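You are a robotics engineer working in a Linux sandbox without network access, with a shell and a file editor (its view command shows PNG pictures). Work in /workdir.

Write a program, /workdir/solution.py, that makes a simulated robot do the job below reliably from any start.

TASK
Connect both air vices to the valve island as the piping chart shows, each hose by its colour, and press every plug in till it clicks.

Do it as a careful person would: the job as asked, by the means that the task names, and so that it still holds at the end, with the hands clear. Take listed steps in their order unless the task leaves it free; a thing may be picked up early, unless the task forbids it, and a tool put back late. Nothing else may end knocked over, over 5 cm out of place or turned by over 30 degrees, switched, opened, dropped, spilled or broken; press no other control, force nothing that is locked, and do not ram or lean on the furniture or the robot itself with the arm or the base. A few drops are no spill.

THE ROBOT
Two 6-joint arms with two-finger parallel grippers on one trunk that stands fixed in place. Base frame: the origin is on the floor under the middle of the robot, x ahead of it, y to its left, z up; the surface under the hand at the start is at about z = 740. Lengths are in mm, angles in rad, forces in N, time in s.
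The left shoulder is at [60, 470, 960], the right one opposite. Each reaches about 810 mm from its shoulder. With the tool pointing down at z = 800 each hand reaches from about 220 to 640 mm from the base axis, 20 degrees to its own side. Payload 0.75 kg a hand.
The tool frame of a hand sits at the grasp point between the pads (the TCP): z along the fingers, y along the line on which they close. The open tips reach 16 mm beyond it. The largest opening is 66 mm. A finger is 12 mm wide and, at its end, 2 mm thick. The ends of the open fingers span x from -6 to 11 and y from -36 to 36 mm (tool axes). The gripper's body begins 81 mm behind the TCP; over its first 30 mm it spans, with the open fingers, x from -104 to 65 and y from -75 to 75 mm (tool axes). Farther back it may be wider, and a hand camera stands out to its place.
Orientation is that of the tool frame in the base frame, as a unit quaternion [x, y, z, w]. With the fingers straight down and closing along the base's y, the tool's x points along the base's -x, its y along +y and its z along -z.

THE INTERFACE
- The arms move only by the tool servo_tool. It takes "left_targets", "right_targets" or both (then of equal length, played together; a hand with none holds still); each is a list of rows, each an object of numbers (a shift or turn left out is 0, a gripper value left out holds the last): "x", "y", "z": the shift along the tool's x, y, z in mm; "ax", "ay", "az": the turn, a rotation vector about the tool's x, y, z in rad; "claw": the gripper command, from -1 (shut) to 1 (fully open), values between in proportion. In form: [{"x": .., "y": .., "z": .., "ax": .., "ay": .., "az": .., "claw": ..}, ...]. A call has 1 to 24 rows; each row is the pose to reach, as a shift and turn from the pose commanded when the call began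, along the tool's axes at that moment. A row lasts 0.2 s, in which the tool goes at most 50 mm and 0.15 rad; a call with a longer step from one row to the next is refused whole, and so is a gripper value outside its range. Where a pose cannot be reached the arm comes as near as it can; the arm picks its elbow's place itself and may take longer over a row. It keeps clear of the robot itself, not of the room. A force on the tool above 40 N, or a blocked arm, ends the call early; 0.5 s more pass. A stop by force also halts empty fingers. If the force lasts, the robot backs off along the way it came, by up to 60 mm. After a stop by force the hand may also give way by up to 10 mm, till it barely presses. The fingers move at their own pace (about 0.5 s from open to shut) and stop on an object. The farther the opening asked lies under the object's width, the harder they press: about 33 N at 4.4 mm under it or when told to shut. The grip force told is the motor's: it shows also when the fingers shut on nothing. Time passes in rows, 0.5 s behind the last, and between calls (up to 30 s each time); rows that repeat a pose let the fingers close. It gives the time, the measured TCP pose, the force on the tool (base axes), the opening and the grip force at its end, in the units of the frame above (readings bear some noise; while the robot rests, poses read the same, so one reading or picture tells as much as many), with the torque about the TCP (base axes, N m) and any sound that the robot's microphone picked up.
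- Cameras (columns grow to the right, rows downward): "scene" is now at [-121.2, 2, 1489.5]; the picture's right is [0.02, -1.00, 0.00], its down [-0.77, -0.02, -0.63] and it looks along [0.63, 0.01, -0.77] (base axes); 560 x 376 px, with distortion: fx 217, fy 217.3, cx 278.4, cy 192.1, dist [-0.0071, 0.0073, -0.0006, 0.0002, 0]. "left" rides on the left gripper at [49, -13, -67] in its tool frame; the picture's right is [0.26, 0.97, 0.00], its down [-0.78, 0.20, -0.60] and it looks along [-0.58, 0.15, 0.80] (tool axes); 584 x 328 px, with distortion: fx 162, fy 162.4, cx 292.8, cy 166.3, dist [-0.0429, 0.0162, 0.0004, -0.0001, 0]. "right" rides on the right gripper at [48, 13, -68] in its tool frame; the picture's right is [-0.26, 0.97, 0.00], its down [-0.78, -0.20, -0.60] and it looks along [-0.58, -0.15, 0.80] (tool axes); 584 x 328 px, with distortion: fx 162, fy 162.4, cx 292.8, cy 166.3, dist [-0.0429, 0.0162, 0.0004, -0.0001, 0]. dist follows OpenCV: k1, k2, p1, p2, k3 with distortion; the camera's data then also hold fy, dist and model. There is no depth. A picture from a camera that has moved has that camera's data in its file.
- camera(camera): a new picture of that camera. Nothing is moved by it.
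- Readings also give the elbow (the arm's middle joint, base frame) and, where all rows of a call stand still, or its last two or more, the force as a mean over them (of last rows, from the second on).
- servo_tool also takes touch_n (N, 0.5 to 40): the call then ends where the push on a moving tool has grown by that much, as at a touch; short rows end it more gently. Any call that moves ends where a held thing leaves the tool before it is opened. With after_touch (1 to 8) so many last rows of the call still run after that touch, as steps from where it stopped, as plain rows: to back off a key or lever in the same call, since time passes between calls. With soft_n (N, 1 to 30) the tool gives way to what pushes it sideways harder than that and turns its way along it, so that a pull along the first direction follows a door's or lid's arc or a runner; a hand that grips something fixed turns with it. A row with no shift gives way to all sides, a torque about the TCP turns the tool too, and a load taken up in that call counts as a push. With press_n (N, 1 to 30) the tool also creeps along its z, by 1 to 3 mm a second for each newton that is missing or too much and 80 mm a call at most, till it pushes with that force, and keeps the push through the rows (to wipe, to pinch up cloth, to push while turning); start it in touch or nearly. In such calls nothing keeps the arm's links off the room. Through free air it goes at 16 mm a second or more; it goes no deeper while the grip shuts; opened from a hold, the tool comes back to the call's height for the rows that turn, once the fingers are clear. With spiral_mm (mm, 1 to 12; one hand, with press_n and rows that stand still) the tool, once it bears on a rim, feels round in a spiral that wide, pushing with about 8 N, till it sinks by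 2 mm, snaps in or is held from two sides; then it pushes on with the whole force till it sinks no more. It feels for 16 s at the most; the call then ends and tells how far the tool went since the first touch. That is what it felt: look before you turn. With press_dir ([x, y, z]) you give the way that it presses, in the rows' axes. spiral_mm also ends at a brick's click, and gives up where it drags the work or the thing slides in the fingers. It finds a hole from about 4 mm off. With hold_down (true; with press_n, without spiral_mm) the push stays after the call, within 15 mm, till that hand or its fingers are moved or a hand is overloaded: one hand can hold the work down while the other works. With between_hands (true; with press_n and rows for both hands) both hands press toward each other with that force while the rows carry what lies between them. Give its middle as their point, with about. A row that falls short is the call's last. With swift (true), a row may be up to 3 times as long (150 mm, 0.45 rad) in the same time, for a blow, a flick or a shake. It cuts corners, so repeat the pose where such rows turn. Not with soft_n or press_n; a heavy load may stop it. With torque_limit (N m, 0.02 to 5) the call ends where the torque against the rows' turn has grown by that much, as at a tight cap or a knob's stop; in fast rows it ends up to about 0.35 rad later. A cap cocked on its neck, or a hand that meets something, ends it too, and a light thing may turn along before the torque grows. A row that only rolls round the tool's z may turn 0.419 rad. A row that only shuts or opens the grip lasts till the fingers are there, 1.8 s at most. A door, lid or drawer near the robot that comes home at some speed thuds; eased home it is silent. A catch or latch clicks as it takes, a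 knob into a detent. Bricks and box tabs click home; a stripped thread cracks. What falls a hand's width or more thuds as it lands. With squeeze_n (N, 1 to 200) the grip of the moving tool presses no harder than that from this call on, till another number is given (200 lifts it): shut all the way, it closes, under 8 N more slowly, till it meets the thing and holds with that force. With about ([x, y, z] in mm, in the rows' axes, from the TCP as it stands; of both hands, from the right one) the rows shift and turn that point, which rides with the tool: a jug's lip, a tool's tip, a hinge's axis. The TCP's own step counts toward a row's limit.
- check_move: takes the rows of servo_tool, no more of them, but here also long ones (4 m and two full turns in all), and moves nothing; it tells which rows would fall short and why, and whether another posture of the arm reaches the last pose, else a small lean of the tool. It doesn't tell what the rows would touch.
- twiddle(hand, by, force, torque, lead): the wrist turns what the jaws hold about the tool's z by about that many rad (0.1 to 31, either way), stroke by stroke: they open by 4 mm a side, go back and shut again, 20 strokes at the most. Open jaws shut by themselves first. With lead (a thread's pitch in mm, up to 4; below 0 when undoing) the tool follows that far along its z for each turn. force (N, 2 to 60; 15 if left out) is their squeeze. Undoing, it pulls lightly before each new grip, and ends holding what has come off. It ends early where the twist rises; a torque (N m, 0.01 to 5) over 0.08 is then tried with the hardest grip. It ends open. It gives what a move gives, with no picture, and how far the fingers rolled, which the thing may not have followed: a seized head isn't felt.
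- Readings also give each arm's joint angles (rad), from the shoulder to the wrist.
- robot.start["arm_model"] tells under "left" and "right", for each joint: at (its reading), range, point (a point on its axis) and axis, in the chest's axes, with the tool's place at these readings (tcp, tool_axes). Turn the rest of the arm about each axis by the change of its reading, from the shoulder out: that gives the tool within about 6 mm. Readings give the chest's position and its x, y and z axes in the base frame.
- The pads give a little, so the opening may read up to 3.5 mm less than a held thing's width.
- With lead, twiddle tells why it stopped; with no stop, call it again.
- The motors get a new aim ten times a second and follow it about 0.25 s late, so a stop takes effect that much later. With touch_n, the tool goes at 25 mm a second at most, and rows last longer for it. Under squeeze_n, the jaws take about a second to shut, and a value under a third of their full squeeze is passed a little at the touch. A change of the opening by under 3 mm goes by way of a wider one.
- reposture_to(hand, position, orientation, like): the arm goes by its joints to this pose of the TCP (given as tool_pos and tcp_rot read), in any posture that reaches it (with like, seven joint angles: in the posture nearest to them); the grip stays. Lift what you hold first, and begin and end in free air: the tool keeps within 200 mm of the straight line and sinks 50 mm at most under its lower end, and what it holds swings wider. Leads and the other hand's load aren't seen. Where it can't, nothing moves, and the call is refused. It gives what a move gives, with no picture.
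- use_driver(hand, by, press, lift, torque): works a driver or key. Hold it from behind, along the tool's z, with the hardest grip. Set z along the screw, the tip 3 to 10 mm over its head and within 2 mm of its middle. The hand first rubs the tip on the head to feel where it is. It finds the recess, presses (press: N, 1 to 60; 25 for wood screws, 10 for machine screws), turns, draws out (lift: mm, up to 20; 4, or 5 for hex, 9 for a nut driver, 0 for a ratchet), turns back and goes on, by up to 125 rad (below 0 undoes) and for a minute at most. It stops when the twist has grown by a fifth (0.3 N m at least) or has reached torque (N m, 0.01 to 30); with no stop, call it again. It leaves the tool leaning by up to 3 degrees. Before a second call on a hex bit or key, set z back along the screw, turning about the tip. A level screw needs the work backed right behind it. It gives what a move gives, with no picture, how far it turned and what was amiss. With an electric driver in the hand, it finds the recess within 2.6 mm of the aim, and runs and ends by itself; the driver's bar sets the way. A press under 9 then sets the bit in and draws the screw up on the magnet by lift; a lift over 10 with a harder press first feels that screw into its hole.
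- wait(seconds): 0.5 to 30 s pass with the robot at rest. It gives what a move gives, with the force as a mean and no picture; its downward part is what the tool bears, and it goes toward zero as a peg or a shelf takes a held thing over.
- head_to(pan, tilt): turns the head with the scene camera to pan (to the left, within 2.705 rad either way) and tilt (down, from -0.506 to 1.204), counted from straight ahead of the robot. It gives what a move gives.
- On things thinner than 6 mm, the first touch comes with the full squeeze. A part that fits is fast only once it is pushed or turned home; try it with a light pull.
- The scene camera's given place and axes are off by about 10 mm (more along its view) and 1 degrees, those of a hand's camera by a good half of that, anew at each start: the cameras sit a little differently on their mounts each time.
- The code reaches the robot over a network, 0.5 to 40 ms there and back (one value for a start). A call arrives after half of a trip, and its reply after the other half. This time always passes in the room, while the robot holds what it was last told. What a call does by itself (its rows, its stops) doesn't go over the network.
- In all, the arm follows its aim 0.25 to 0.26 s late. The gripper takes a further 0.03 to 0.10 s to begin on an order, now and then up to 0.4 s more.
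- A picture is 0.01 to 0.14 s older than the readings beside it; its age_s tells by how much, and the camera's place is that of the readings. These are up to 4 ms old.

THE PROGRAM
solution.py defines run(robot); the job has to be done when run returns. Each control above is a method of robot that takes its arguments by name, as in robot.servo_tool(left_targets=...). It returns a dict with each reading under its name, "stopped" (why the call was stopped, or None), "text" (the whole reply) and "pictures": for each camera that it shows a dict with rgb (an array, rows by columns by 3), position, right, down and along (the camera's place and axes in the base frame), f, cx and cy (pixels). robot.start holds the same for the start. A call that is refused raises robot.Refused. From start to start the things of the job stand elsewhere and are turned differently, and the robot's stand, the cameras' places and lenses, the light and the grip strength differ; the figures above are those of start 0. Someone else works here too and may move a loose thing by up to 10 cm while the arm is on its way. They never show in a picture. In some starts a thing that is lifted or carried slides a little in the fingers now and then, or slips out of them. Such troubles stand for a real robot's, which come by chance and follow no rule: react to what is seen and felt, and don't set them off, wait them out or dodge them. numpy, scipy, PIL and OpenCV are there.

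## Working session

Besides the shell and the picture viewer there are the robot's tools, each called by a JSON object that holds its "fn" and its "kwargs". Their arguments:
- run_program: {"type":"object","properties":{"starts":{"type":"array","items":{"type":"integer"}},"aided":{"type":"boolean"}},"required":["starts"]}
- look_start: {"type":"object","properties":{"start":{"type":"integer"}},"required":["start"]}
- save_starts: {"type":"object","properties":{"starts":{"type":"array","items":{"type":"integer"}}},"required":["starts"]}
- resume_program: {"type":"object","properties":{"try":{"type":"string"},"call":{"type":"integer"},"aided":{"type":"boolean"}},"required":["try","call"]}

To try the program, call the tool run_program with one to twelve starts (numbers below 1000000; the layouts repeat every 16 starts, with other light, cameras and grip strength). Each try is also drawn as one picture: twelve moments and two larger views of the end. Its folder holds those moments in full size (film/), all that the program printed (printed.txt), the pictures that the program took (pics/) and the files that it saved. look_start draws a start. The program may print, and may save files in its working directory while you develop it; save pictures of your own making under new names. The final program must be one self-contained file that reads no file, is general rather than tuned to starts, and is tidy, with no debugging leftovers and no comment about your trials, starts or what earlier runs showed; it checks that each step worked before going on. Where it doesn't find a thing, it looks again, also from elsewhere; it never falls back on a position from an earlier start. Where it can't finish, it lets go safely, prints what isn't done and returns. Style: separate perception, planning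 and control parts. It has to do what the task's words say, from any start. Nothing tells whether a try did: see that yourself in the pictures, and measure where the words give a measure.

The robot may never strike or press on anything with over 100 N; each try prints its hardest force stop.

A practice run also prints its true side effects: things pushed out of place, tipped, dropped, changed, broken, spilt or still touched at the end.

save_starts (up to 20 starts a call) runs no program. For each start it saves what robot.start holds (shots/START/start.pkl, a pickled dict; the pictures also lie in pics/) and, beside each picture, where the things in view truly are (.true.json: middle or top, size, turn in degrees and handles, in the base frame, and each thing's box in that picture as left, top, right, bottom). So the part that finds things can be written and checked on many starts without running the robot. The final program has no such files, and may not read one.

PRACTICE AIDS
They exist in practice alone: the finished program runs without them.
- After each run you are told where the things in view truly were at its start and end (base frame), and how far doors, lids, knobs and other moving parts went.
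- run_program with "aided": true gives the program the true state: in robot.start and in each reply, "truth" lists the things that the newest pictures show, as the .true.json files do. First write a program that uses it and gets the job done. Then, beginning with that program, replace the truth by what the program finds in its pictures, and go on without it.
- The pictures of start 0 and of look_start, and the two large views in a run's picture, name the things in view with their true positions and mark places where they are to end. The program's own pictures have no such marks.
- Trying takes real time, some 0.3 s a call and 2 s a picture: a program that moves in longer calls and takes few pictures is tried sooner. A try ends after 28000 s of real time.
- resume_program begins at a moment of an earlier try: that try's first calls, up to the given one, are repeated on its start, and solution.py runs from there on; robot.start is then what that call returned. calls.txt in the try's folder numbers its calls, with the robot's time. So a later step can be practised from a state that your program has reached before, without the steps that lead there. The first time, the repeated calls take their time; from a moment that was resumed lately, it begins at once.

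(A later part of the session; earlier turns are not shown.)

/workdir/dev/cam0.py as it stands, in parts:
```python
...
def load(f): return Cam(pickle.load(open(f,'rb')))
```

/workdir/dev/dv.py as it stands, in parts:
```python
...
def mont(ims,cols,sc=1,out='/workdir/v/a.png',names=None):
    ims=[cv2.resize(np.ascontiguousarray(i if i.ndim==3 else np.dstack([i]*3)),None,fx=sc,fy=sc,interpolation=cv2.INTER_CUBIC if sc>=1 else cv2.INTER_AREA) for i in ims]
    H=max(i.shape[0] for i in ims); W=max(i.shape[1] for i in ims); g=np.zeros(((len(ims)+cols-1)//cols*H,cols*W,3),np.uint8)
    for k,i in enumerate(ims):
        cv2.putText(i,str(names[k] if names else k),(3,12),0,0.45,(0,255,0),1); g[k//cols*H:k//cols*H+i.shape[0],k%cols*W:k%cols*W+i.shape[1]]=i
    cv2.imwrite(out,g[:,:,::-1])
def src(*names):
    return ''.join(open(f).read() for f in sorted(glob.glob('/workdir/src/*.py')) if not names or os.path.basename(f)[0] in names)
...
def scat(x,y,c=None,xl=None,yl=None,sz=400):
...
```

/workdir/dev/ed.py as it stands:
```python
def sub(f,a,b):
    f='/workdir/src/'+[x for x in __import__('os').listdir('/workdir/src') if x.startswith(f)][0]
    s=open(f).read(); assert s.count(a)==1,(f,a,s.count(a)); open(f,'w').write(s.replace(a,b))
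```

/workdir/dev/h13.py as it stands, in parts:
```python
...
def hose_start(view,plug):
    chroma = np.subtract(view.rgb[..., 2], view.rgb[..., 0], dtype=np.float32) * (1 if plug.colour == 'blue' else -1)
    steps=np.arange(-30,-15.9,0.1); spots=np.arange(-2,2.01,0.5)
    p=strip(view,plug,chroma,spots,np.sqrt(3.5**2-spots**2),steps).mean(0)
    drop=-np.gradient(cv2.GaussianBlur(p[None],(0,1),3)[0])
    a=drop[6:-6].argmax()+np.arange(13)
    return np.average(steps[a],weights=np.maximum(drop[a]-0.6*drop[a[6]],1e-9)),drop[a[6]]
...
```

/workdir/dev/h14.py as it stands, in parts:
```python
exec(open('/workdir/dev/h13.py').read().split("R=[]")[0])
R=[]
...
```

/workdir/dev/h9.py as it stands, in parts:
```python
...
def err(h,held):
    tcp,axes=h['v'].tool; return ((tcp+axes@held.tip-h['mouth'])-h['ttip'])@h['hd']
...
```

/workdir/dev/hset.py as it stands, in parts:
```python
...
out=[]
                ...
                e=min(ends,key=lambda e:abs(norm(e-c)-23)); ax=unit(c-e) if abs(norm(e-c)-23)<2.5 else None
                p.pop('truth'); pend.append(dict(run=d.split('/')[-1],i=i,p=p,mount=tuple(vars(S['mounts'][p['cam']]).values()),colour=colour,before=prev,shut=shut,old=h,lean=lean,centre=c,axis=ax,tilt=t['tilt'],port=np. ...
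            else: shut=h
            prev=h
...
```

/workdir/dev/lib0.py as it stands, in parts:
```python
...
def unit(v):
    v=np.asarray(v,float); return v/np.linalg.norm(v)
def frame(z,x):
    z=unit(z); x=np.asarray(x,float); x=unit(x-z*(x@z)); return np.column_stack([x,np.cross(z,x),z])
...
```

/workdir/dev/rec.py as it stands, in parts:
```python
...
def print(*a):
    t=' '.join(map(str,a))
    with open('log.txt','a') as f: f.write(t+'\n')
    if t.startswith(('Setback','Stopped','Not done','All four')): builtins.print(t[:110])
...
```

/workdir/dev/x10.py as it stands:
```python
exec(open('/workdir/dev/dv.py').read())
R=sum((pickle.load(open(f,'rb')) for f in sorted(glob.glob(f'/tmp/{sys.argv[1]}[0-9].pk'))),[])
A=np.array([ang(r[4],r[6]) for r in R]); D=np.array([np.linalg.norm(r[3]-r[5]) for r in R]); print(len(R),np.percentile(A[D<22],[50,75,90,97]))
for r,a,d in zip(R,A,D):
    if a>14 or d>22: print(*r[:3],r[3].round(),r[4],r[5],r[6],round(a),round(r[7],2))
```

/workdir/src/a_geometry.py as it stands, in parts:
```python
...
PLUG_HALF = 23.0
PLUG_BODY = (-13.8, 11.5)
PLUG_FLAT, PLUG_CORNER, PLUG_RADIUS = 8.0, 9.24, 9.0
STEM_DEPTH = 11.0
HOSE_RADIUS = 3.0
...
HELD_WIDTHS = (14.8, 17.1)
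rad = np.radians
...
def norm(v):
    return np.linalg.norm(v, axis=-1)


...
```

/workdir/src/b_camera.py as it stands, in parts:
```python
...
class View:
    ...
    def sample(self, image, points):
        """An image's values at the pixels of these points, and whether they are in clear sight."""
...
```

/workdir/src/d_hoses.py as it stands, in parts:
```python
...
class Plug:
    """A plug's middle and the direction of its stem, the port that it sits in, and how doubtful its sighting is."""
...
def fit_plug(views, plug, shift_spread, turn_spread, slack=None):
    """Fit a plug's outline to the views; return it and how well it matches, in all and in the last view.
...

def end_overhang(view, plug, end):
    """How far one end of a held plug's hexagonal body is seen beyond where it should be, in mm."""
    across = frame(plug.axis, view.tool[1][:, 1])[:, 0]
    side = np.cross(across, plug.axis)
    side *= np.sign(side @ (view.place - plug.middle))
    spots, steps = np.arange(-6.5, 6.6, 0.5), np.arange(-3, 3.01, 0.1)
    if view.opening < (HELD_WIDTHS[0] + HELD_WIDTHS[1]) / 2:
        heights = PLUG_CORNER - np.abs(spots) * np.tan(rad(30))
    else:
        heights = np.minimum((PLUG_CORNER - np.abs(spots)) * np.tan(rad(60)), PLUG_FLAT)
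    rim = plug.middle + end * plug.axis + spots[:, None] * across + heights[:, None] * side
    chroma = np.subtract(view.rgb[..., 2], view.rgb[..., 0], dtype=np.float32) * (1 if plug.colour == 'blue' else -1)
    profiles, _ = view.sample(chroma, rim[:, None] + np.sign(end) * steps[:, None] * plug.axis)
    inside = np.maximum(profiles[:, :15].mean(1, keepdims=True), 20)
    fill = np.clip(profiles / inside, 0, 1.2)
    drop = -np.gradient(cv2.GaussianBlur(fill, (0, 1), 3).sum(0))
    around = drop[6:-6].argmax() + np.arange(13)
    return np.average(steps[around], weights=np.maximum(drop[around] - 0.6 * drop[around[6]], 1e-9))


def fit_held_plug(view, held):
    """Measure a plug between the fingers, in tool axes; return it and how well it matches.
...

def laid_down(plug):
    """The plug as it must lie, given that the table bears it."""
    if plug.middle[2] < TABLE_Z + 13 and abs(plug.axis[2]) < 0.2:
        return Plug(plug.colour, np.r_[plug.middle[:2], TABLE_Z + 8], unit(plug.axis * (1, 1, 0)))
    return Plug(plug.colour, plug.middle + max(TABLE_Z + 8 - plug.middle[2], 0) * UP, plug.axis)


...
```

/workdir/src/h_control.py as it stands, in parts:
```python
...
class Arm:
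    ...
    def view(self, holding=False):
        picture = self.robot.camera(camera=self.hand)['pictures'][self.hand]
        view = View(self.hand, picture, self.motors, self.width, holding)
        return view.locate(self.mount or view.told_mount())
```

View /workdir/v/a.png

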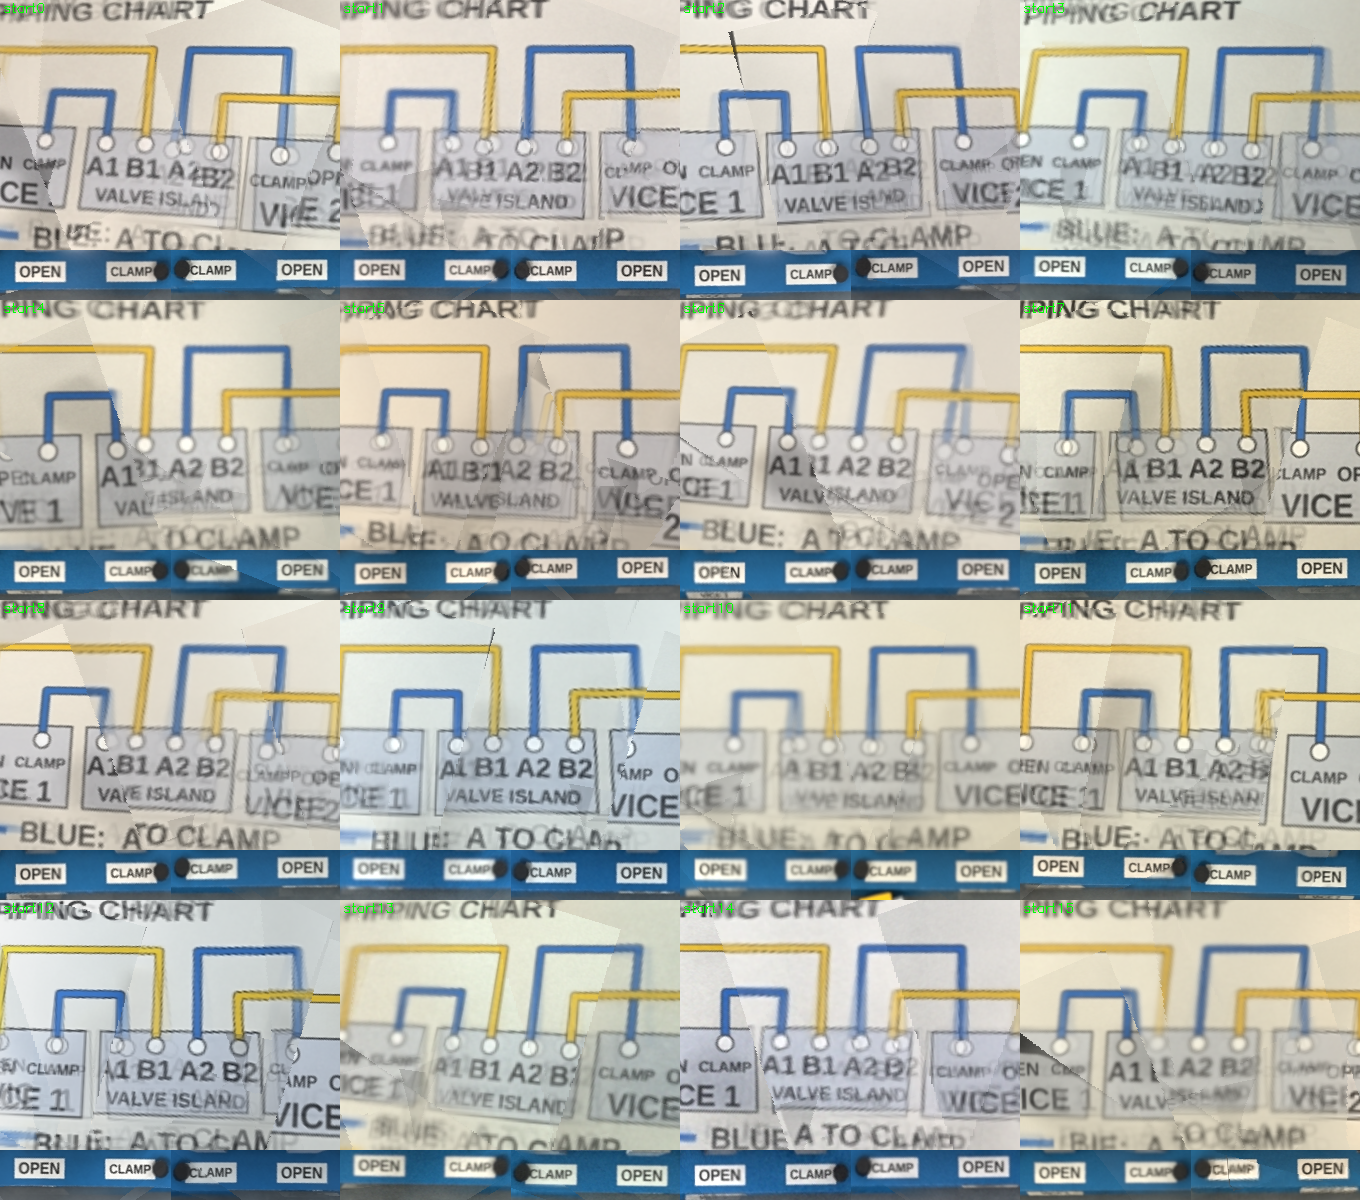

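```bash
cd /workdir && grep -n -B12 -A14 "call 353" runs/018_start21/log.txt | cut -c1-230; echo; grep -n -B30 -A16 "Setback" runs/018_start29/log.txt | cut -c1-230; cat /tmp/x9.out; ls /tmp/new*
```

```text
70-[308 p89 t532] pressed tip-mouth(fwd,left,up) [ -0.81  -0.32 -11.36] tilt 1 w 17.0 F [5.0, -3.3, 14.9] click True 
71-A yellow plug has clicked into OPEN 1.
72-[334 p98 t562] look views 9 seated [0.88, 0.89, 0.72, 0.9, 0.87] b0.80 [ 229 -189  749]76 [222 234 748]90 | b0.66 A1 CLAMP 1 | y0.75 OPEN 1 [399  64 758]45 | y0.74 B2 OPEN 2
73-[334 p98 t562] step yellow [399.  64. 758.] -> B1 left lean 35 side [-0.67 -0.24  0.7 ] w 34.0 reach 11.0 heading 20 cost 2.0
74-[336 p99 t571] aim [398.74  63.68 758.15] tilt 45 ax [-0.66 -0.24 -0.71] true[397.  59. 758.] tilt 44 match 0.85 rev 0.69
75-[339 p100 t576] aim [398.67  63.86 758.82] tilt 45 ax [-0.67 -0.25 -0.7 ] true[397.  59. 758.] tilt 44 match 0.78 rev 0.61
76-[341 p100 t580] down err(tool) [1.38 1.47 1.67] dz -1.9 reach 11.0 lean 35 w 34.1
77-[342 p100 t582] shut held [ 3.43 -0.    7.04] lean 35.1 y -0.00 w 16.8
78-[346 p101 t589] hold held [2.53 0.   8.04] lean 35.1 y -0.00 world [512.48  42.75 851.06] tilt 0 true[510.  37. 852.] tilt 2 match 0.76 w 16.8
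79-[348 p102 t591] hold held [2.63 0.   7.92] lean 35.1 y -0.00 world [511.96  43.06 835.21] tilt 0 true[510.  37. 836.] tilt 2 match 0.76 w 16.8
80-[348 p102 t591] mouth shift [-0.54  0.09 -0.26] at [512.03  42.57 800.74]
81-[352 p102 t599] over tip-mouth(fwd,left,up) [-1.25 -0.02  6.34] tilt 0 w 16.8
82:    call 353 servo_tool ['stopped in row 4 (left hand): the force on the tool passed its limit at 40 N (the readings are from after the stop); the commanded pose is now the measured one']
83-[353 p102 t604] felt tip-mouth(fwd,left,up) [-0.63 -0.86 -6.55] tilt 1 w 16.8 F [5.5, -12.4, 1.5] click False the left tool went since the first touch: [-0.1, -0.3, -3.3] stopped in row 4 (left hand): the force on the tool pass
84-    call 355 servo_tool ['heard: snap']
85-[355 p102 t606] pressed tip-mouth(fwd,left,up) [ -0.44  -0.78 -11.31] tilt 1 w 16.8 F [8.3, -15.0, 14.0] click True 
86-A yellow plug has clicked into B1.
87-[381 p111 t636] look views 9 seated [0.88, 0.91, 0.9, 0.88, 0.9, 0.89] b0.80 [ 228 -189  748]90 [223 234 748]90 | b0.66 A1 CLAMP 1 | y0.76 B1 OPEN 1 | y0.72 B2 OPEN 2
88-[381 p111 t636] step blue [ 228. -189.  748.] -> [ 312. -179.  748.] right lean 15 side [0.33 0.01 0.94] w 34.0 reach 4.3 heading 0 cost 6.5
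89-[383 p112 t648] aim [ 228.65 -188.78  747.87] tilt 86 ax [ 0.02 -1.    0.07] true[ 224. -194.  748.] tilt 90 match 0.83 rev 0.66
90-[387 p113 t654] aim [ 229.02 -188.72  747.68] tilt 86 ax [ 0.02 -1.    0.07] true[ 224. -194.  748.] tilt 90 match 0.87 rev 0.73
91-[390 p113 t660] down err(tool) [-0.2 -0.3  0.4] dz -0.5 reach 4.3 lean 15 w 33.7
92-[391 p113 t661] shut held [ 1.22  0.   12.41] lean 15.0 y -0.00 w 15.6
93-[418 p122 t694] look views 9 seated [0.88, 0.91, 0.9, 0.88, 0.89, 0.88] b0.81 [ 311 -181  748]90 [219 231 748]90 | b0.66 CLAMP 1 A1 | y0.76 B1 OPEN 1 | y0.73 OPEN 2 B2
94-[418 p122 t694] step blue [ 311. -181.  748.] -> CLAMP 2 right lean 35 side [-0.01 -0.    1.  ] w 34.0 reach 7.9 heading 0 cost 3.1
95-[420 p123 t705] aim [ 312.   -180.42  746.94] tilt 89 ax [ 0.21 -0.98 -0.01] true[ 308. -186.  748.] tilt 90 match 0.81 rev 0.63
96-[424 p124 t711] aim [ 312.13 -180.42  746.74] tilt 90 ax [ 0.21 -0.98 -0.  ] true[ 308. -186.  748.] tilt 90 match 0.89 rev 0.72

91-[386 p113 t690] shut held [ 3.38 -0.   10.6 ] lean 35.2 y 0.00 w 17.1
92-[392 p114 t704] hold held [ 1.21 -0.   13.61] lean 35.2 y 0.00 world [522.11 210.34 876.68] tilt 0 true[511. 215. 876.] tilt 1 match 0.72 w 17.1
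93-[395 p115 t708] hold held [ 0.71 -0.   14.21] lean 35.2 y 0.00 world [518.33 209.26 860.93] tilt 0 true[506. 214. 861.] tilt 1 match 0.73 w 17.1
94-[395 p115 t708] mouth shift [0.64 0.45 0.28] at [518.99 210.57 823.28]
95-[401 p115 t721] over tip-mouth(fwd,left,up) [-1.06 -0.51  6.39] tilt 0 w 17.1
96-[402 p115 t733] felt tip-mouth(fwd,left,up) [ 5.72  0.11 -5.37] tilt 1 w 17.1 F [-2.0, 1.9, -0.5] click False the left tool went since the first touch: [5.5, 1.1, -6.3] stopped in row 4 (left hand): it sank and bears again, or 
97-    call 405 servo_tool ['heard: snap']
98-[405 p115 t736] pressed tip-mouth(fwd,left,up) [  4.8    0.61 -11.27] tilt 1 w 17.1 F [3.4, -1.2, 17.9] click True 
99-A blue plug has clicked into CLAMP 1.
100-[431 p124 t766] look views 9 seated [0.89, 0.85, 0.76, 0.91, 0.83, 0.91, 0.89] b0.66 CLAMP 1 [362 -31 755]51 | b0.70 A2 CLAMP 2 | y0.65 B1 OPEN 1 | y0.68 B2 OPEN 2
101-[431 p124 t766] step blue [362. -31. 755.] -> A1 left lean 25 side [-0.62 -0.16  0.77] w 34.0 reach 11.0 heading 0 cost 3.0
102-[433 p125 t777] aim [362.02 -30.82 755.07] tilt 51 ax [-0.67 -0.39 -0.63] true[358. -28. 756.] tilt 52 match 0.84 rev 0.67
103-[436 p126 t780] aim [361.5  -30.74 755.96] tilt 51 ax [-0.67 -0.4  -0.63] true[358. -28. 756.] tilt 52 match 0.81 rev 0.67
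104-[439 p126 t786] down err(tool) [-0.39  0.38  0.42] dz -0.4 reach 11.0 lean 25 w 33.9
105-[440 p126 t788] shut held [ 4.68 -0.    7.39] lean 24.8 y -0.00 w 17.1
106-[445 p127 t797] hold held [ 0.7  0.  13.6] lean 24.8 y -0.00 world [523.6   83.19 854.75] tilt 0 true[512.  88. 854.] tilt 2 match 0.76 w 17.1
107-[447 p128 t799] hold held [ 0.97 -0.   13.24] lean 24.8 y -0.00 world [516.09  81.85 838.88] tilt 0 true[505.  87. 839.] tilt 2 match 0.75 w 17.1
108-[447 p128 t799] mouth shift [0.02 0.8  0.06] at [516.6   83.56 801.06]
109-[450 p128 t805] over tip-mouth(fwd,left,up) [-1.58 -0.41  5.99] tilt 0 w 17.1
110-[451 p128 t821] felt tip-mouth(fwd,left,up) [-14.3   -9.13 -22.7 ] tilt 1 w 15.0 F [-2.9, 4.1, 1.0] click False the left tool went since the first touch: [-14.1, -8.2, -24.0] stopped in row 4 (left hand): it sank and bears aga
111-[455 p129 t826] hold held [-0.67  0.   10.48] lean 24.8 y -0.00 world [514.67  83.29 856.25] tilt 0 true[503.  88. 855.] tilt 8 match 0.70 w 14.7
112-[457 p130 t828] hold held [-0.39  0.    9.94] lean 24.8 y -0.00 world [514.75  83.8  839.84] tilt 0 true[504.  88. 839.] tilt 7 match 0.70 w 14.7
113-[457 p130 t828] mouth shift [0.04 0.87 0.08] at [516.63  83.63 801.08]
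114-[461 p130 t836] over tip-mouth(fwd,left,up) [-4.74  0.5   6.26] tilt 0 w 14.7
115-[462 p130 t846] felt tip-mouth(fwd,left,up) [-10.34  -2.02  -9.6 ] tilt 1 w 14.7 F [-0.2, -0.3, 1.7] click False the left tool went since the first touch: [-7.8, -0.4, -11.2] stopped in row 4 (left hand): it sank and bears aga
116-[465 p131 t849] hold held [-2.55  0.   10.82] lean 24.8 y -0.00 world [518.1   83.38 856.1 ] tilt 0 true[505.  88. 854.] tilt 12 match 0.67 w 14.7
117-[467 p132 t851] hold held [-2.25  0.   10.67] lean 24.8 y -0.00 world [515.91  84.63 838.47] tilt 0 true[503.  89. 837.] tilt 12 match 0.66 w 14.7
118-[467 p132 t851] mouth shift [0.04 0.84 0.08] at [516.63  83.6  801.08]
119-[473 p132 t863] over tip-mouth(fwd,left,up) [3.31 0.34 5.25] tilt 0 w 14.7
120-[474 p132 t879] felt tip-mouth(fwd,left,up) [ -6.02 -10.68  -9.88] tilt 2 w 14.7 F [-3.7, 4.9, 0.8] click False the left tool went since the first touch: [-11.3, -9.8, -12.3] stopped in row 4 (left hand): it sank and bears aga
121:Setback: the plug did not click home.
122-[527 p149 t944] look views 17 seated [0.92, 0.93, 0.85, 0.93, 0.91, 0.95, 0.94] b0.72 CLAMP 1 [362 -33 756]51 | b0.81 CLAMP 2 A2 | y0.73 B1 OPEN 1 | y0.77 B2 OPEN 2
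123-[527 p149 t944] step blue [362. -33. 756.] -> A1 right lean 35 side [-0.22 -0.7   0.68] w 34.0 reach 11.0 heading 20 cost 4.9
124-[529 p150 t963] aim [362.18 -33.36 755.85] tilt 51 ax [-0.67 -0.4  -0.63] true[358. -30. 756.] tilt 51 match 0.83 rev 0.65
125-[533 p151 t970] aim [362.07 -33.29 756.31] tilt 51 ax [-0.67 -0.4  -0.63] true[358. -30. 756.] tilt 51 match 0.85 rev 0.70
126-[536 p151 t976] down err(tool) [0.07 0.64 0.13] dz 0.1 reach 11.0 lean 35 w 33.9
127-[537 p151 t978] shut held [ 5.33 -0.    7.97] lean 35.0 y 0.00 w 16.8
128-[542 p152 t988] hold held [ 2.92  0.   11.49] lean 35.0 y 0.00 world [518.24  85.36 854.99] tilt 0 true[509.  91. 855.] tilt 1 match 0.81 w 16.8
129-[544 p153 t990] hold held [ 3.47  0.   10.51] lean 35.0 y 0.00 world [515.08  81.86 839.46] tilt 0 true[507.  87. 840.] tilt 1 match 0.81 w 16.8
130-[544 p153 t990] mouth shift [-0.26 -0.73 -0.09] at [516.33  82.03 800.91]
131-[550 p153 t1002] over tip-mouth(fwd,left,up) [-1.3  -0.7   5.57] tilt 0 w 16.8
132-    call 551 servo_tool ['heard: snap']
133-[551 p153 t1011] felt tip-mouth(fwd,left,up) [  2.93  -0.33 -10.92] tilt 2 w 14.7 F [-3.4, -3.3, 0.4] click True the right tool went since the first touch: [1.5, 0.6, -8.4] stopped in row 4 (right hand): it sank and bears agai
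134-[553 p153 t1014] pressed tip-mouth(fwd,left,up) [  3.    -0.19 -11.14] tilt 3 w 14.7 F [10.9, 20.4, 12.4] click True 
135-A blue plug has clicked into A1.
136-[579 p162 t1046] look views 9 seated [0.89, 0.89, 0.88, 0.88, 0.91, 0.87, 0.91, 0.89] b0.61 CLAMP 1 A1 | b0.72 A2 CLAMP 2 | y0.58 B1 OPEN 1 | y0.70 B2 OPEN 2
137-All four hoses are connected.
/tmp/new0.pk
```

```bash
cd /workdir && python3 dev/x10.py new; cat /tmp/x9.out; python3 dev/hset.py '014_*' '017_*' '018_*' && cat > dev/h17.py <<'E'
exec(open('/workdir/dev/h13.py').read().split("R=[]")[0])
base=src('d')
def run_variant(subs):
    s=base
    for a,b in subs: assert a in s,a; s=s.replace(a,b)
    exec(s,globals()); out=[]
    for h in H:
        held,m=fit_held_plug(h['v'],Plug(h['colour'],h['shut'],h['ax0'])); out.append(err(h,held)[0])
    return np.array(out)
tl=np.array([h['tlean'] for h in H]); H=[h for h in H if abs(h['tlean'])<1.5]; blue=np.array([h['colour']=='blue' for h in H])
C="np.subtract(view.rgb[..., 2], view.rgb[..., 0], dtype=np.float32)"
def rep(n,e): print(n,len(e),'mean',e.mean().round(2),'sd',e.std().round(2),'blue',e[blue].mean().round(2),e[blue].std().round(2),'yel',e[~blue].mean().round(2),e[~blue].std().round(2),np.percentile(e,[1,10,90,99]))
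rep('shut',np.array([err(h,Plug('',h['shut'],h['ax0']))[0] for h in H]))
for g in(1,1.5,2.2):
    rep(f'g{g}',run_variant([(C,f"np.subtract(*(255*(view.rgb[..., [2,0]].astype(np.float32)/255)**{g}).transpose(2,0,1))"),("keepdims=True), 20)","keepdims=True), 20 if %s==1 else 3)"%g)]))
E
python3 dev/h17.py
```

```text
699 [1.27 2.12 3.05 4.1 ]
017_start15 73 blue [312.  13. 750.] [ 0.03 -0.69 -0.72] [321.  13. 748.] [-0.04 -1.    0.  ] 47 0.04
017_start3 34 blue [ 214. -141.  753.] [-0.22 -0.94  0.26] [ 212. -139.  748.] [-0.26 -0.96  0.  ] 15 0.02
017_start3 60 blue [ 214. -141.  752.] [-0.22 -0.94  0.26] [ 212. -139.  748.] [-0.26 -0.96  0.  ] 15 0.02
017_start8 82 yellow [412. 122. 751.] [0.93 0.31 0.2 ] [410. 120. 752.] [0.97 0.04 0.22] 16 0.07
017_start8 95 yellow [ 297. -222.  757.] [-1.    0.03  0.07] [ 290. -227.  760.] [-0.69  0.22  0.69] 42 0.05
414
shut 211 mean -1.24 sd 1.19 blue -1.19 1.28 yel -1.28 1.11 [-4.69 -2.5   0.17  1.69]
g1 211 mean 0.06 sd 1.37 blue 0.67 1.35 yel -0.37 1.2 [-3.51 -1.62  1.8   3.64]
g1.5 211 mean -1.43 sd 1.56 blue -0.63 1.76 yel -1.99 1.11 [-4.4  -3.57  0.58  2.74]
g2.2 211 mean -2.7 sd 1.98 blue -2.18 2.06 yel -3.06 1.83 [-7.97 -5.01 -0.65  1.56]
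```

```bash
cd /workdir && python3 - <<'E'
s=open('dev/hset.py').read()
s=s.replace("else: shut=h","else: shut=h; w0=float(l.split(' w ')[-1])").replace("shut=shut,","shut=shut,w0=w0,")
open('dev/hset.py','w').write(s)
E
python3 dev/hset.py '014_*' '017_*' '018_*'; cat > dev/h18.py <<'E'
exec(open('/workdir/dev/h13.py').read().split("R=[]")[0])
H=[h for h in H if abs(h['tlean'])<15]; R=[]
for h in H:
    v=h['v']; tcp,axes=v.tool; held,m=fit_held_plug(v,Plug(h['colour'],h['shut'],h['ax0'])); e,_=hose_start(v,Plug(h['colour'],tcp+axes@held.middle,axes@held.axis))
    R.append((err(h,held)[0],err(h,Plug('',h['shut'],h['ax0']))[0],v.opening-h['w0'],h['tr'],h['tlean'],h['colour']=='blue',e,(held.middle-h['shut'])@h['ax0'],h['w0']))
R=np.array(R); np.save('/tmp/R18.npy',R)
for name,m in(('first, same w',(R[:,3]==0)&(np.abs(R[:,2])<0.5)),('first, w changed',(R[:,3]==0)&(np.abs(R[:,2])>=0.5)),('retry',R[:,3]>0)):
    print(name,m.sum())
    for k in(0,.3,.5,.7,1):
        e=(k*R[:,0]+(1-k)*(R[:,1]+1.2))[m]; print('  ',k,e.mean().round(2),e.std().round(2),np.percentile(e,[0,2,10,90,98,100]))
m=R[:,3]==0
mont([scat(R[m,0],R[m,1],R[m,5]),scat(R[m,0],R[m,1],np.abs(R[m,2])),scat(R[m,0],R[m,1],R[m,4]),scat(R[m,8],R[m,1],R[m,2]),scat(R[m,7],R[m,1],R[m,4]),scat(R[m,6],R[m,0],R[m,4])],3)
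E
python3 dev/h18.py
```

```text
414
first, same w 264
   0 0.22 1.73 [-3.92 -3.25 -1.34  1.62  4.77  9.48]
   0.3 0.24 1.56 [-3.54 -2.97 -1.34  1.52  5.18  7.58]
   0.5 0.25 1.52 [-3.68 -2.71 -1.45  1.71  5.23  6.64]
   0.7 0.26 1.54 [-3.82 -2.59 -1.59  2.05  4.93  5.89]
   1 0.28 1.68 [-4.02 -3.07 -1.65  2.08  4.64  6.37]
first, w changed 27
   0 1.75 2.52 [-2.49 -2.48 -1.16  4.01  8.3   8.59]
   0.3 1.62 2.08 [-1.86 -1.85 -0.38  3.93  6.97  7.27]
   0.5 1.52 1.85 [-1.45 -1.43 -0.28  3.86  6.09  6.38]
   0.7 1.43 1.69 [-1.04 -1.01 -0.46  3.78  5.21  5.5 ]
   1 1.29 1.63 [-0.98 -0.94 -0.7   3.55  4.3   4.43]
retry 18
   0 -3.24 3.98 [-7.53 -7.46 -7.28  1.39  5.73  5.82]
   0.3 -2.74 3.94 [-6.72 -6.71 -6.5   1.82  6.53  6.59]
   0.5 -2.41 3.93 [-6.36 -6.27 -5.91  2.05  7.11  7.28]
   0.7 -2.09 3.93 [-6.   -5.84 -5.37  2.29  7.69  7.96]
   1 -1.59 3.96 [-5.46 -5.24 -4.71  2.65  8.57  8.99]
```

View /workdir/v/a.png

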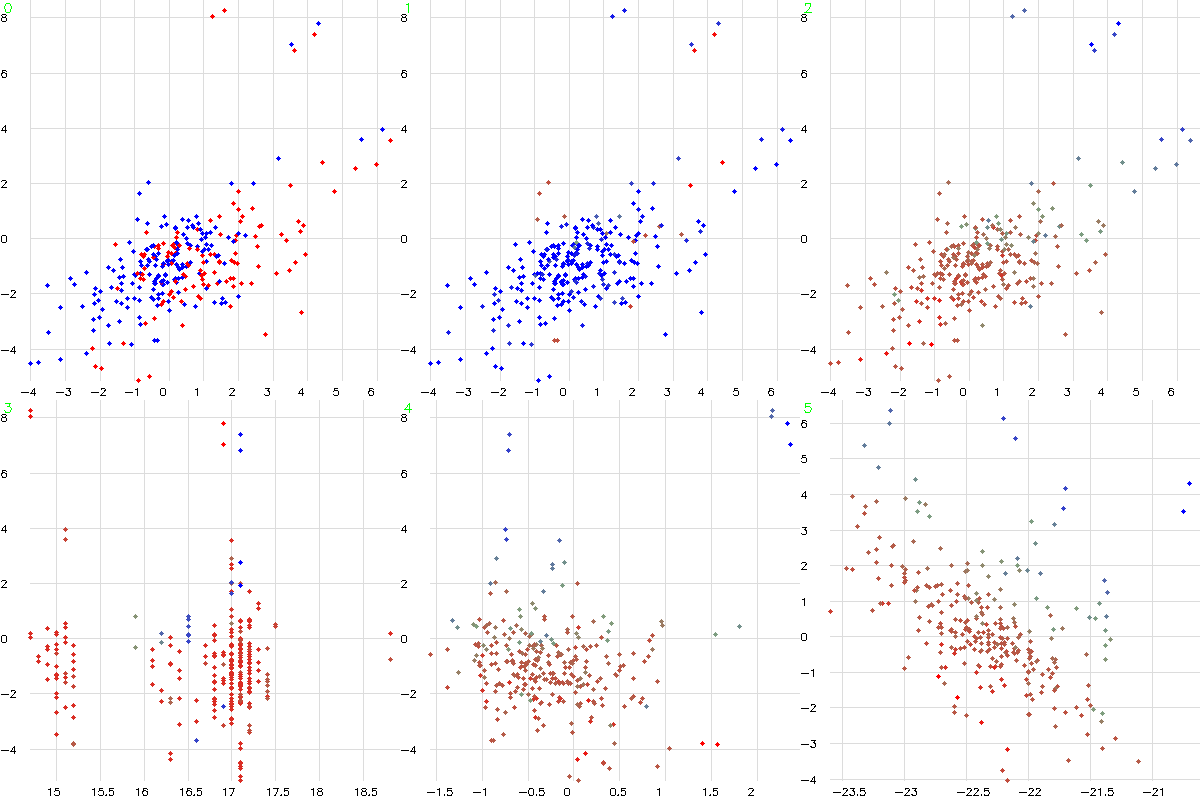

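```bash
cd /workdir && cat > dev/h19.py <<'E'
exec(open('/workdir/dev/dv.py').read())
R=np.load('/tmp/R18.npy'); y=R[:,0]; dd=R[:,0]-R[:,1]-1.2; hs=R[:,6]+22.4
def reg(y,X,names,m):
    X=np.column_stack([np.ones(len(y))]+X); w=np.linalg.lstsq(X[m],y[m],rcond=None)[0]; r=y[m]-X[m]@w; print({k:float(x) for k,x in zip(['1']+names,w.round(2))},'sd',y[m].std().round(2),'->',r.std().round(2),np.percentile(r,[0,2,10,90,98,100]))
    return y-X@w
for n,m in(('first',R[:,3]==0),('first,|dd|<3.5 or dd>0',(R[:,3]==0)&(dd>-3.5)),('untilted',np.abs(R[:,4])<1.5)):
    print(n,m.sum()); reg(y,[dd],['dd'],m); reg(y,[hs],['hs'],m); r=reg(y,[dd,hs],['dd','hs'],m); reg(y,[dd,hs,R[:,5]],['dd','hs','blue'],m); reg(R[:,4],[dd,hs],['dd','hs'],m)
m=R[:,3]==0
mont([scat(dd[m],hs[m],np.clip(R[m,4],-8,4)),scat(dd[m],hs[m],y[m]),scat(R[m,4],r[m],R[m,5])],3)
E
python3 dev/h19.py
```

```text
first 291
{'1': 0.37, 'dd': 0.38} sd 1.7 -> 1.58 [-4.13 -2.93 -1.86  1.72  4.9   5.71]
{'1': 0.47, 'hs': -1.53} sd 1.7 -> 1.52 [-4.14 -2.84 -1.55  1.91  4.48  6.43]
{'1': 0.46, 'dd': 0.07, 'hs': -1.36} sd 1.7 -> 1.52 [-4.12 -2.85 -1.51  1.84  4.48  6.49]
{'1': 0.1, 'dd': 0.09, 'hs': -0.97, 'blue': 0.83} sd 1.7 -> 1.47 [-3.84 -2.82 -1.46  1.59  4.2   6.29]
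{'1': -0.79, 'dd': 0.04, 'hs': -1.42} sd 2.31 -> 2.18 [-9.63 -7.07 -2.4   1.91  3.    5.39]
first,|dd|<3.5 or dd>0 283
{'1': 0.21, 'dd': 0.71} sd 1.66 -> 1.36 [-3.74 -3.14 -1.55  1.37  3.71  5.22]
{'1': 0.4, 'hs': -2.0} sd 1.66 -> 1.37 [-3.96 -2.76 -1.37  1.78  3.33  6.13]
{'1': 0.3, 'dd': 0.42, 'hs': -1.15} sd 1.66 -> 1.31 [-3.77 -2.99 -1.32  1.57  3.33  5.65]
{'1': 0.11, 'dd': 0.4, 'hs': -0.97, 'blue': 0.48} sd 1.66 -> 1.29 [-3.63 -3.07 -1.16  1.6   3.19  5.82]
{'1': -0.56, 'dd': -0.47, 'hs': -1.71} sd 1.92 -> 1.83 [-7.85 -5.44 -2.34  1.48  2.94  5.71]
untilted 211
{'1': -0.0, 'dd': 0.61} sd 1.37 -> 1.05 [-3.59 -2.74 -1.33  1.22  1.89  2.9 ]
{'1': 0.05, 'hs': -2.33} sd 1.37 -> 0.86 [-3.54 -2.45 -0.89  0.89  1.51  1.88]
{'1': 0.03, 'dd': 0.14, 'hs': -2.0} sd 1.37 -> 0.85 [-3.5  -2.56 -0.85  0.89  1.43  1.8 ]
{'1': -0.04, 'dd': 0.14, 'hs': -1.93, 'blue': 0.17} sd 1.37 -> 0.84 [-3.45 -2.62 -0.92  0.9   1.41  1.79]
{'1': -0.07, 'dd': -0.03, 'hs': -0.13} sd 0.44 -> 0.44 [-1.27 -1.03 -0.65  0.4   0.99  1.42]
```

View /workdir/v/a.png

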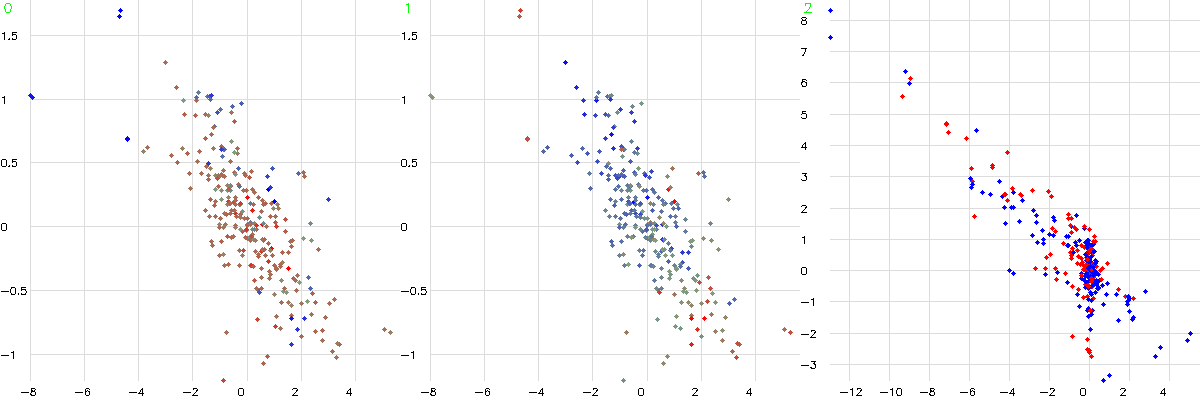

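```bash
cd /workdir && python3 - <<'E'
exec(open('dev/ed.py').read())
s=open('src/d_hoses.py').read(); a=s.index('def end_overhang'); b=s.index('def laid_down')
s=s[:a]+'''def edge_offset(view, plug, station, outward, spots, heights):
    """How far along a held plug the edge of its colour is seen from where it should be, in mm.

    The edge runs through `spots` across the plug at `heights` toward the camera, and faces `outward` (1 or -1).
    """
    across = frame(plug.axis, view.tool[1][:, 1])[:, 0]
    side = np.cross(across, plug.axis)
    side *= np.sign(side @ (view.place - plug.middle))
    steps = outward * np.arange(-3, 3.01, 0.1)
    rim = plug.middle + station * plug.axis + spots[:, None] * across + heights[:, None] * side
    chroma = np.subtract(view.rgb[..., 2], view.rgb[..., 0], dtype=np.float32) * (1 if plug.colour == 'blue' else -1)
    profiles, _ = view.sample(chroma, rim[:, None] + steps[:, None] * plug.axis)
    inside = np.maximum(profiles[:, :15].mean(1, keepdims=True), 20)
    fill = np.clip(profiles / inside, 0, 1.2)
    drop = -np.gradient(cv2.GaussianBlur(fill, (0, 1), 3).sum(0))
    around = drop[6:-6].argmax() + np.arange(13)
    return np.average(steps[around], weights=np.maximum(drop[around] - 0.6 * drop[around[6]], 1e-9))


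def fit_held_plug(view, held):
    """Measure a plug between the fingers, in tool axes; return it and how well it matches.

    It can slide along itself. It can also roll toward the fingertips, which is nearly along the line of
    sight and shows only in its length: that of its body, and that up to the hose, which blur doesn't alter.
    """
    tcp, axes = view.tool
    plug = Plug(held.colour, tcp + axes @ held.middle, axes @ held.axis)
    plug, match, _ = fit_plug([view], plug, np.outer(plug.axis, (4, 0, 0)), np.zeros((3, 3)), slack=[0.5])
    spots = np.arange(-6.5, 6.6, 0.5)
    if view.opening < np.mean(HELD_WIDTHS):
        heights = PLUG_CORNER - np.abs(spots) * np.tan(rad(30))
    else:
        heights = np.minimum((PLUG_CORNER - np.abs(spots)) * np.tan(rad(60)), PLUG_FLAT)
    for _ in range(4):
        back, front = (edge_offset(view, plug, end, np.sign(end), spots, heights) for end in PLUG_BODY)
        hose = edge_offset(view, plug, COLLAR_END, 1, 0.3 * spots, np.full(len(spots), 3.3))
        stretch = 0.3 * (front - back) / np.ptp(PLUG_BODY) + 0.7 * (front - hose) / (PLUG_BODY[1] - COLLAR_END)
        middle = plug.middle + (front + back) / 2 * plug.axis
        sight = axes @ ((middle - view.place) @ axes * (1, 0, 1))
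        plug = replace(plug, middle=middle - (norm(sight) - PLUG_FLAT) * stretch / (1 + stretch) * unit(sight))
    return replace(held, middle=(plug.middle - tcp) @ axes), match


'''+s[b:]
open('src/d_hoses.py','w').write(s)
sub('a','PLUG_BODY = (-13.8, 11.5)\n','PLUG_BODY = (-13.8, 11.5)\nCOLLAR_END = -22.4\n')
E
cat > dev/h20.py <<'E'
exec(open('/workdir/dev/h9.py').read().split("if __name__")[0])
R=[]
for h in H:
    held,m=fit_held_plug(h['v'],Plug(h['colour'],h['shut'],h['ax0'])); R.append(np.r_[err(h,held),h['tlean'],norm(held.middle-h['shut']),h['tr'],h['colour']=='blue',m])
R=np.array(R)
for n,m in(('untilted',np.abs(R[:,3])<1.5),('first',(R[:,5]==0)&(np.abs(R[:,3])<15))):
    print(n,m.sum(),R[m,:3].mean(0),R[m,:3].std(0),np.percentile(R[m,0],[0,2,10,90,98,100]))
mont([scat(R[:,3],R[:,0],R[:,5],(-15,15),(-10,10)),scat(R[:,3],R[:,4],R[:,5]),scat(R[:,3],R[:,7],R[:,5])],3)
E
python3 dev/h20.py
```

```text
untilted 211 [ 0.   -0.29 -0.05] [0.89 0.62 0.52] [-3.63 -2.3  -1.09  0.97  1.74  2.16]
first 291 [ 0.43 -0.32 -0.01] [1.49 0.65 0.53] [-3.63 -2.33 -1.09  2.1   4.63  6.89]
```

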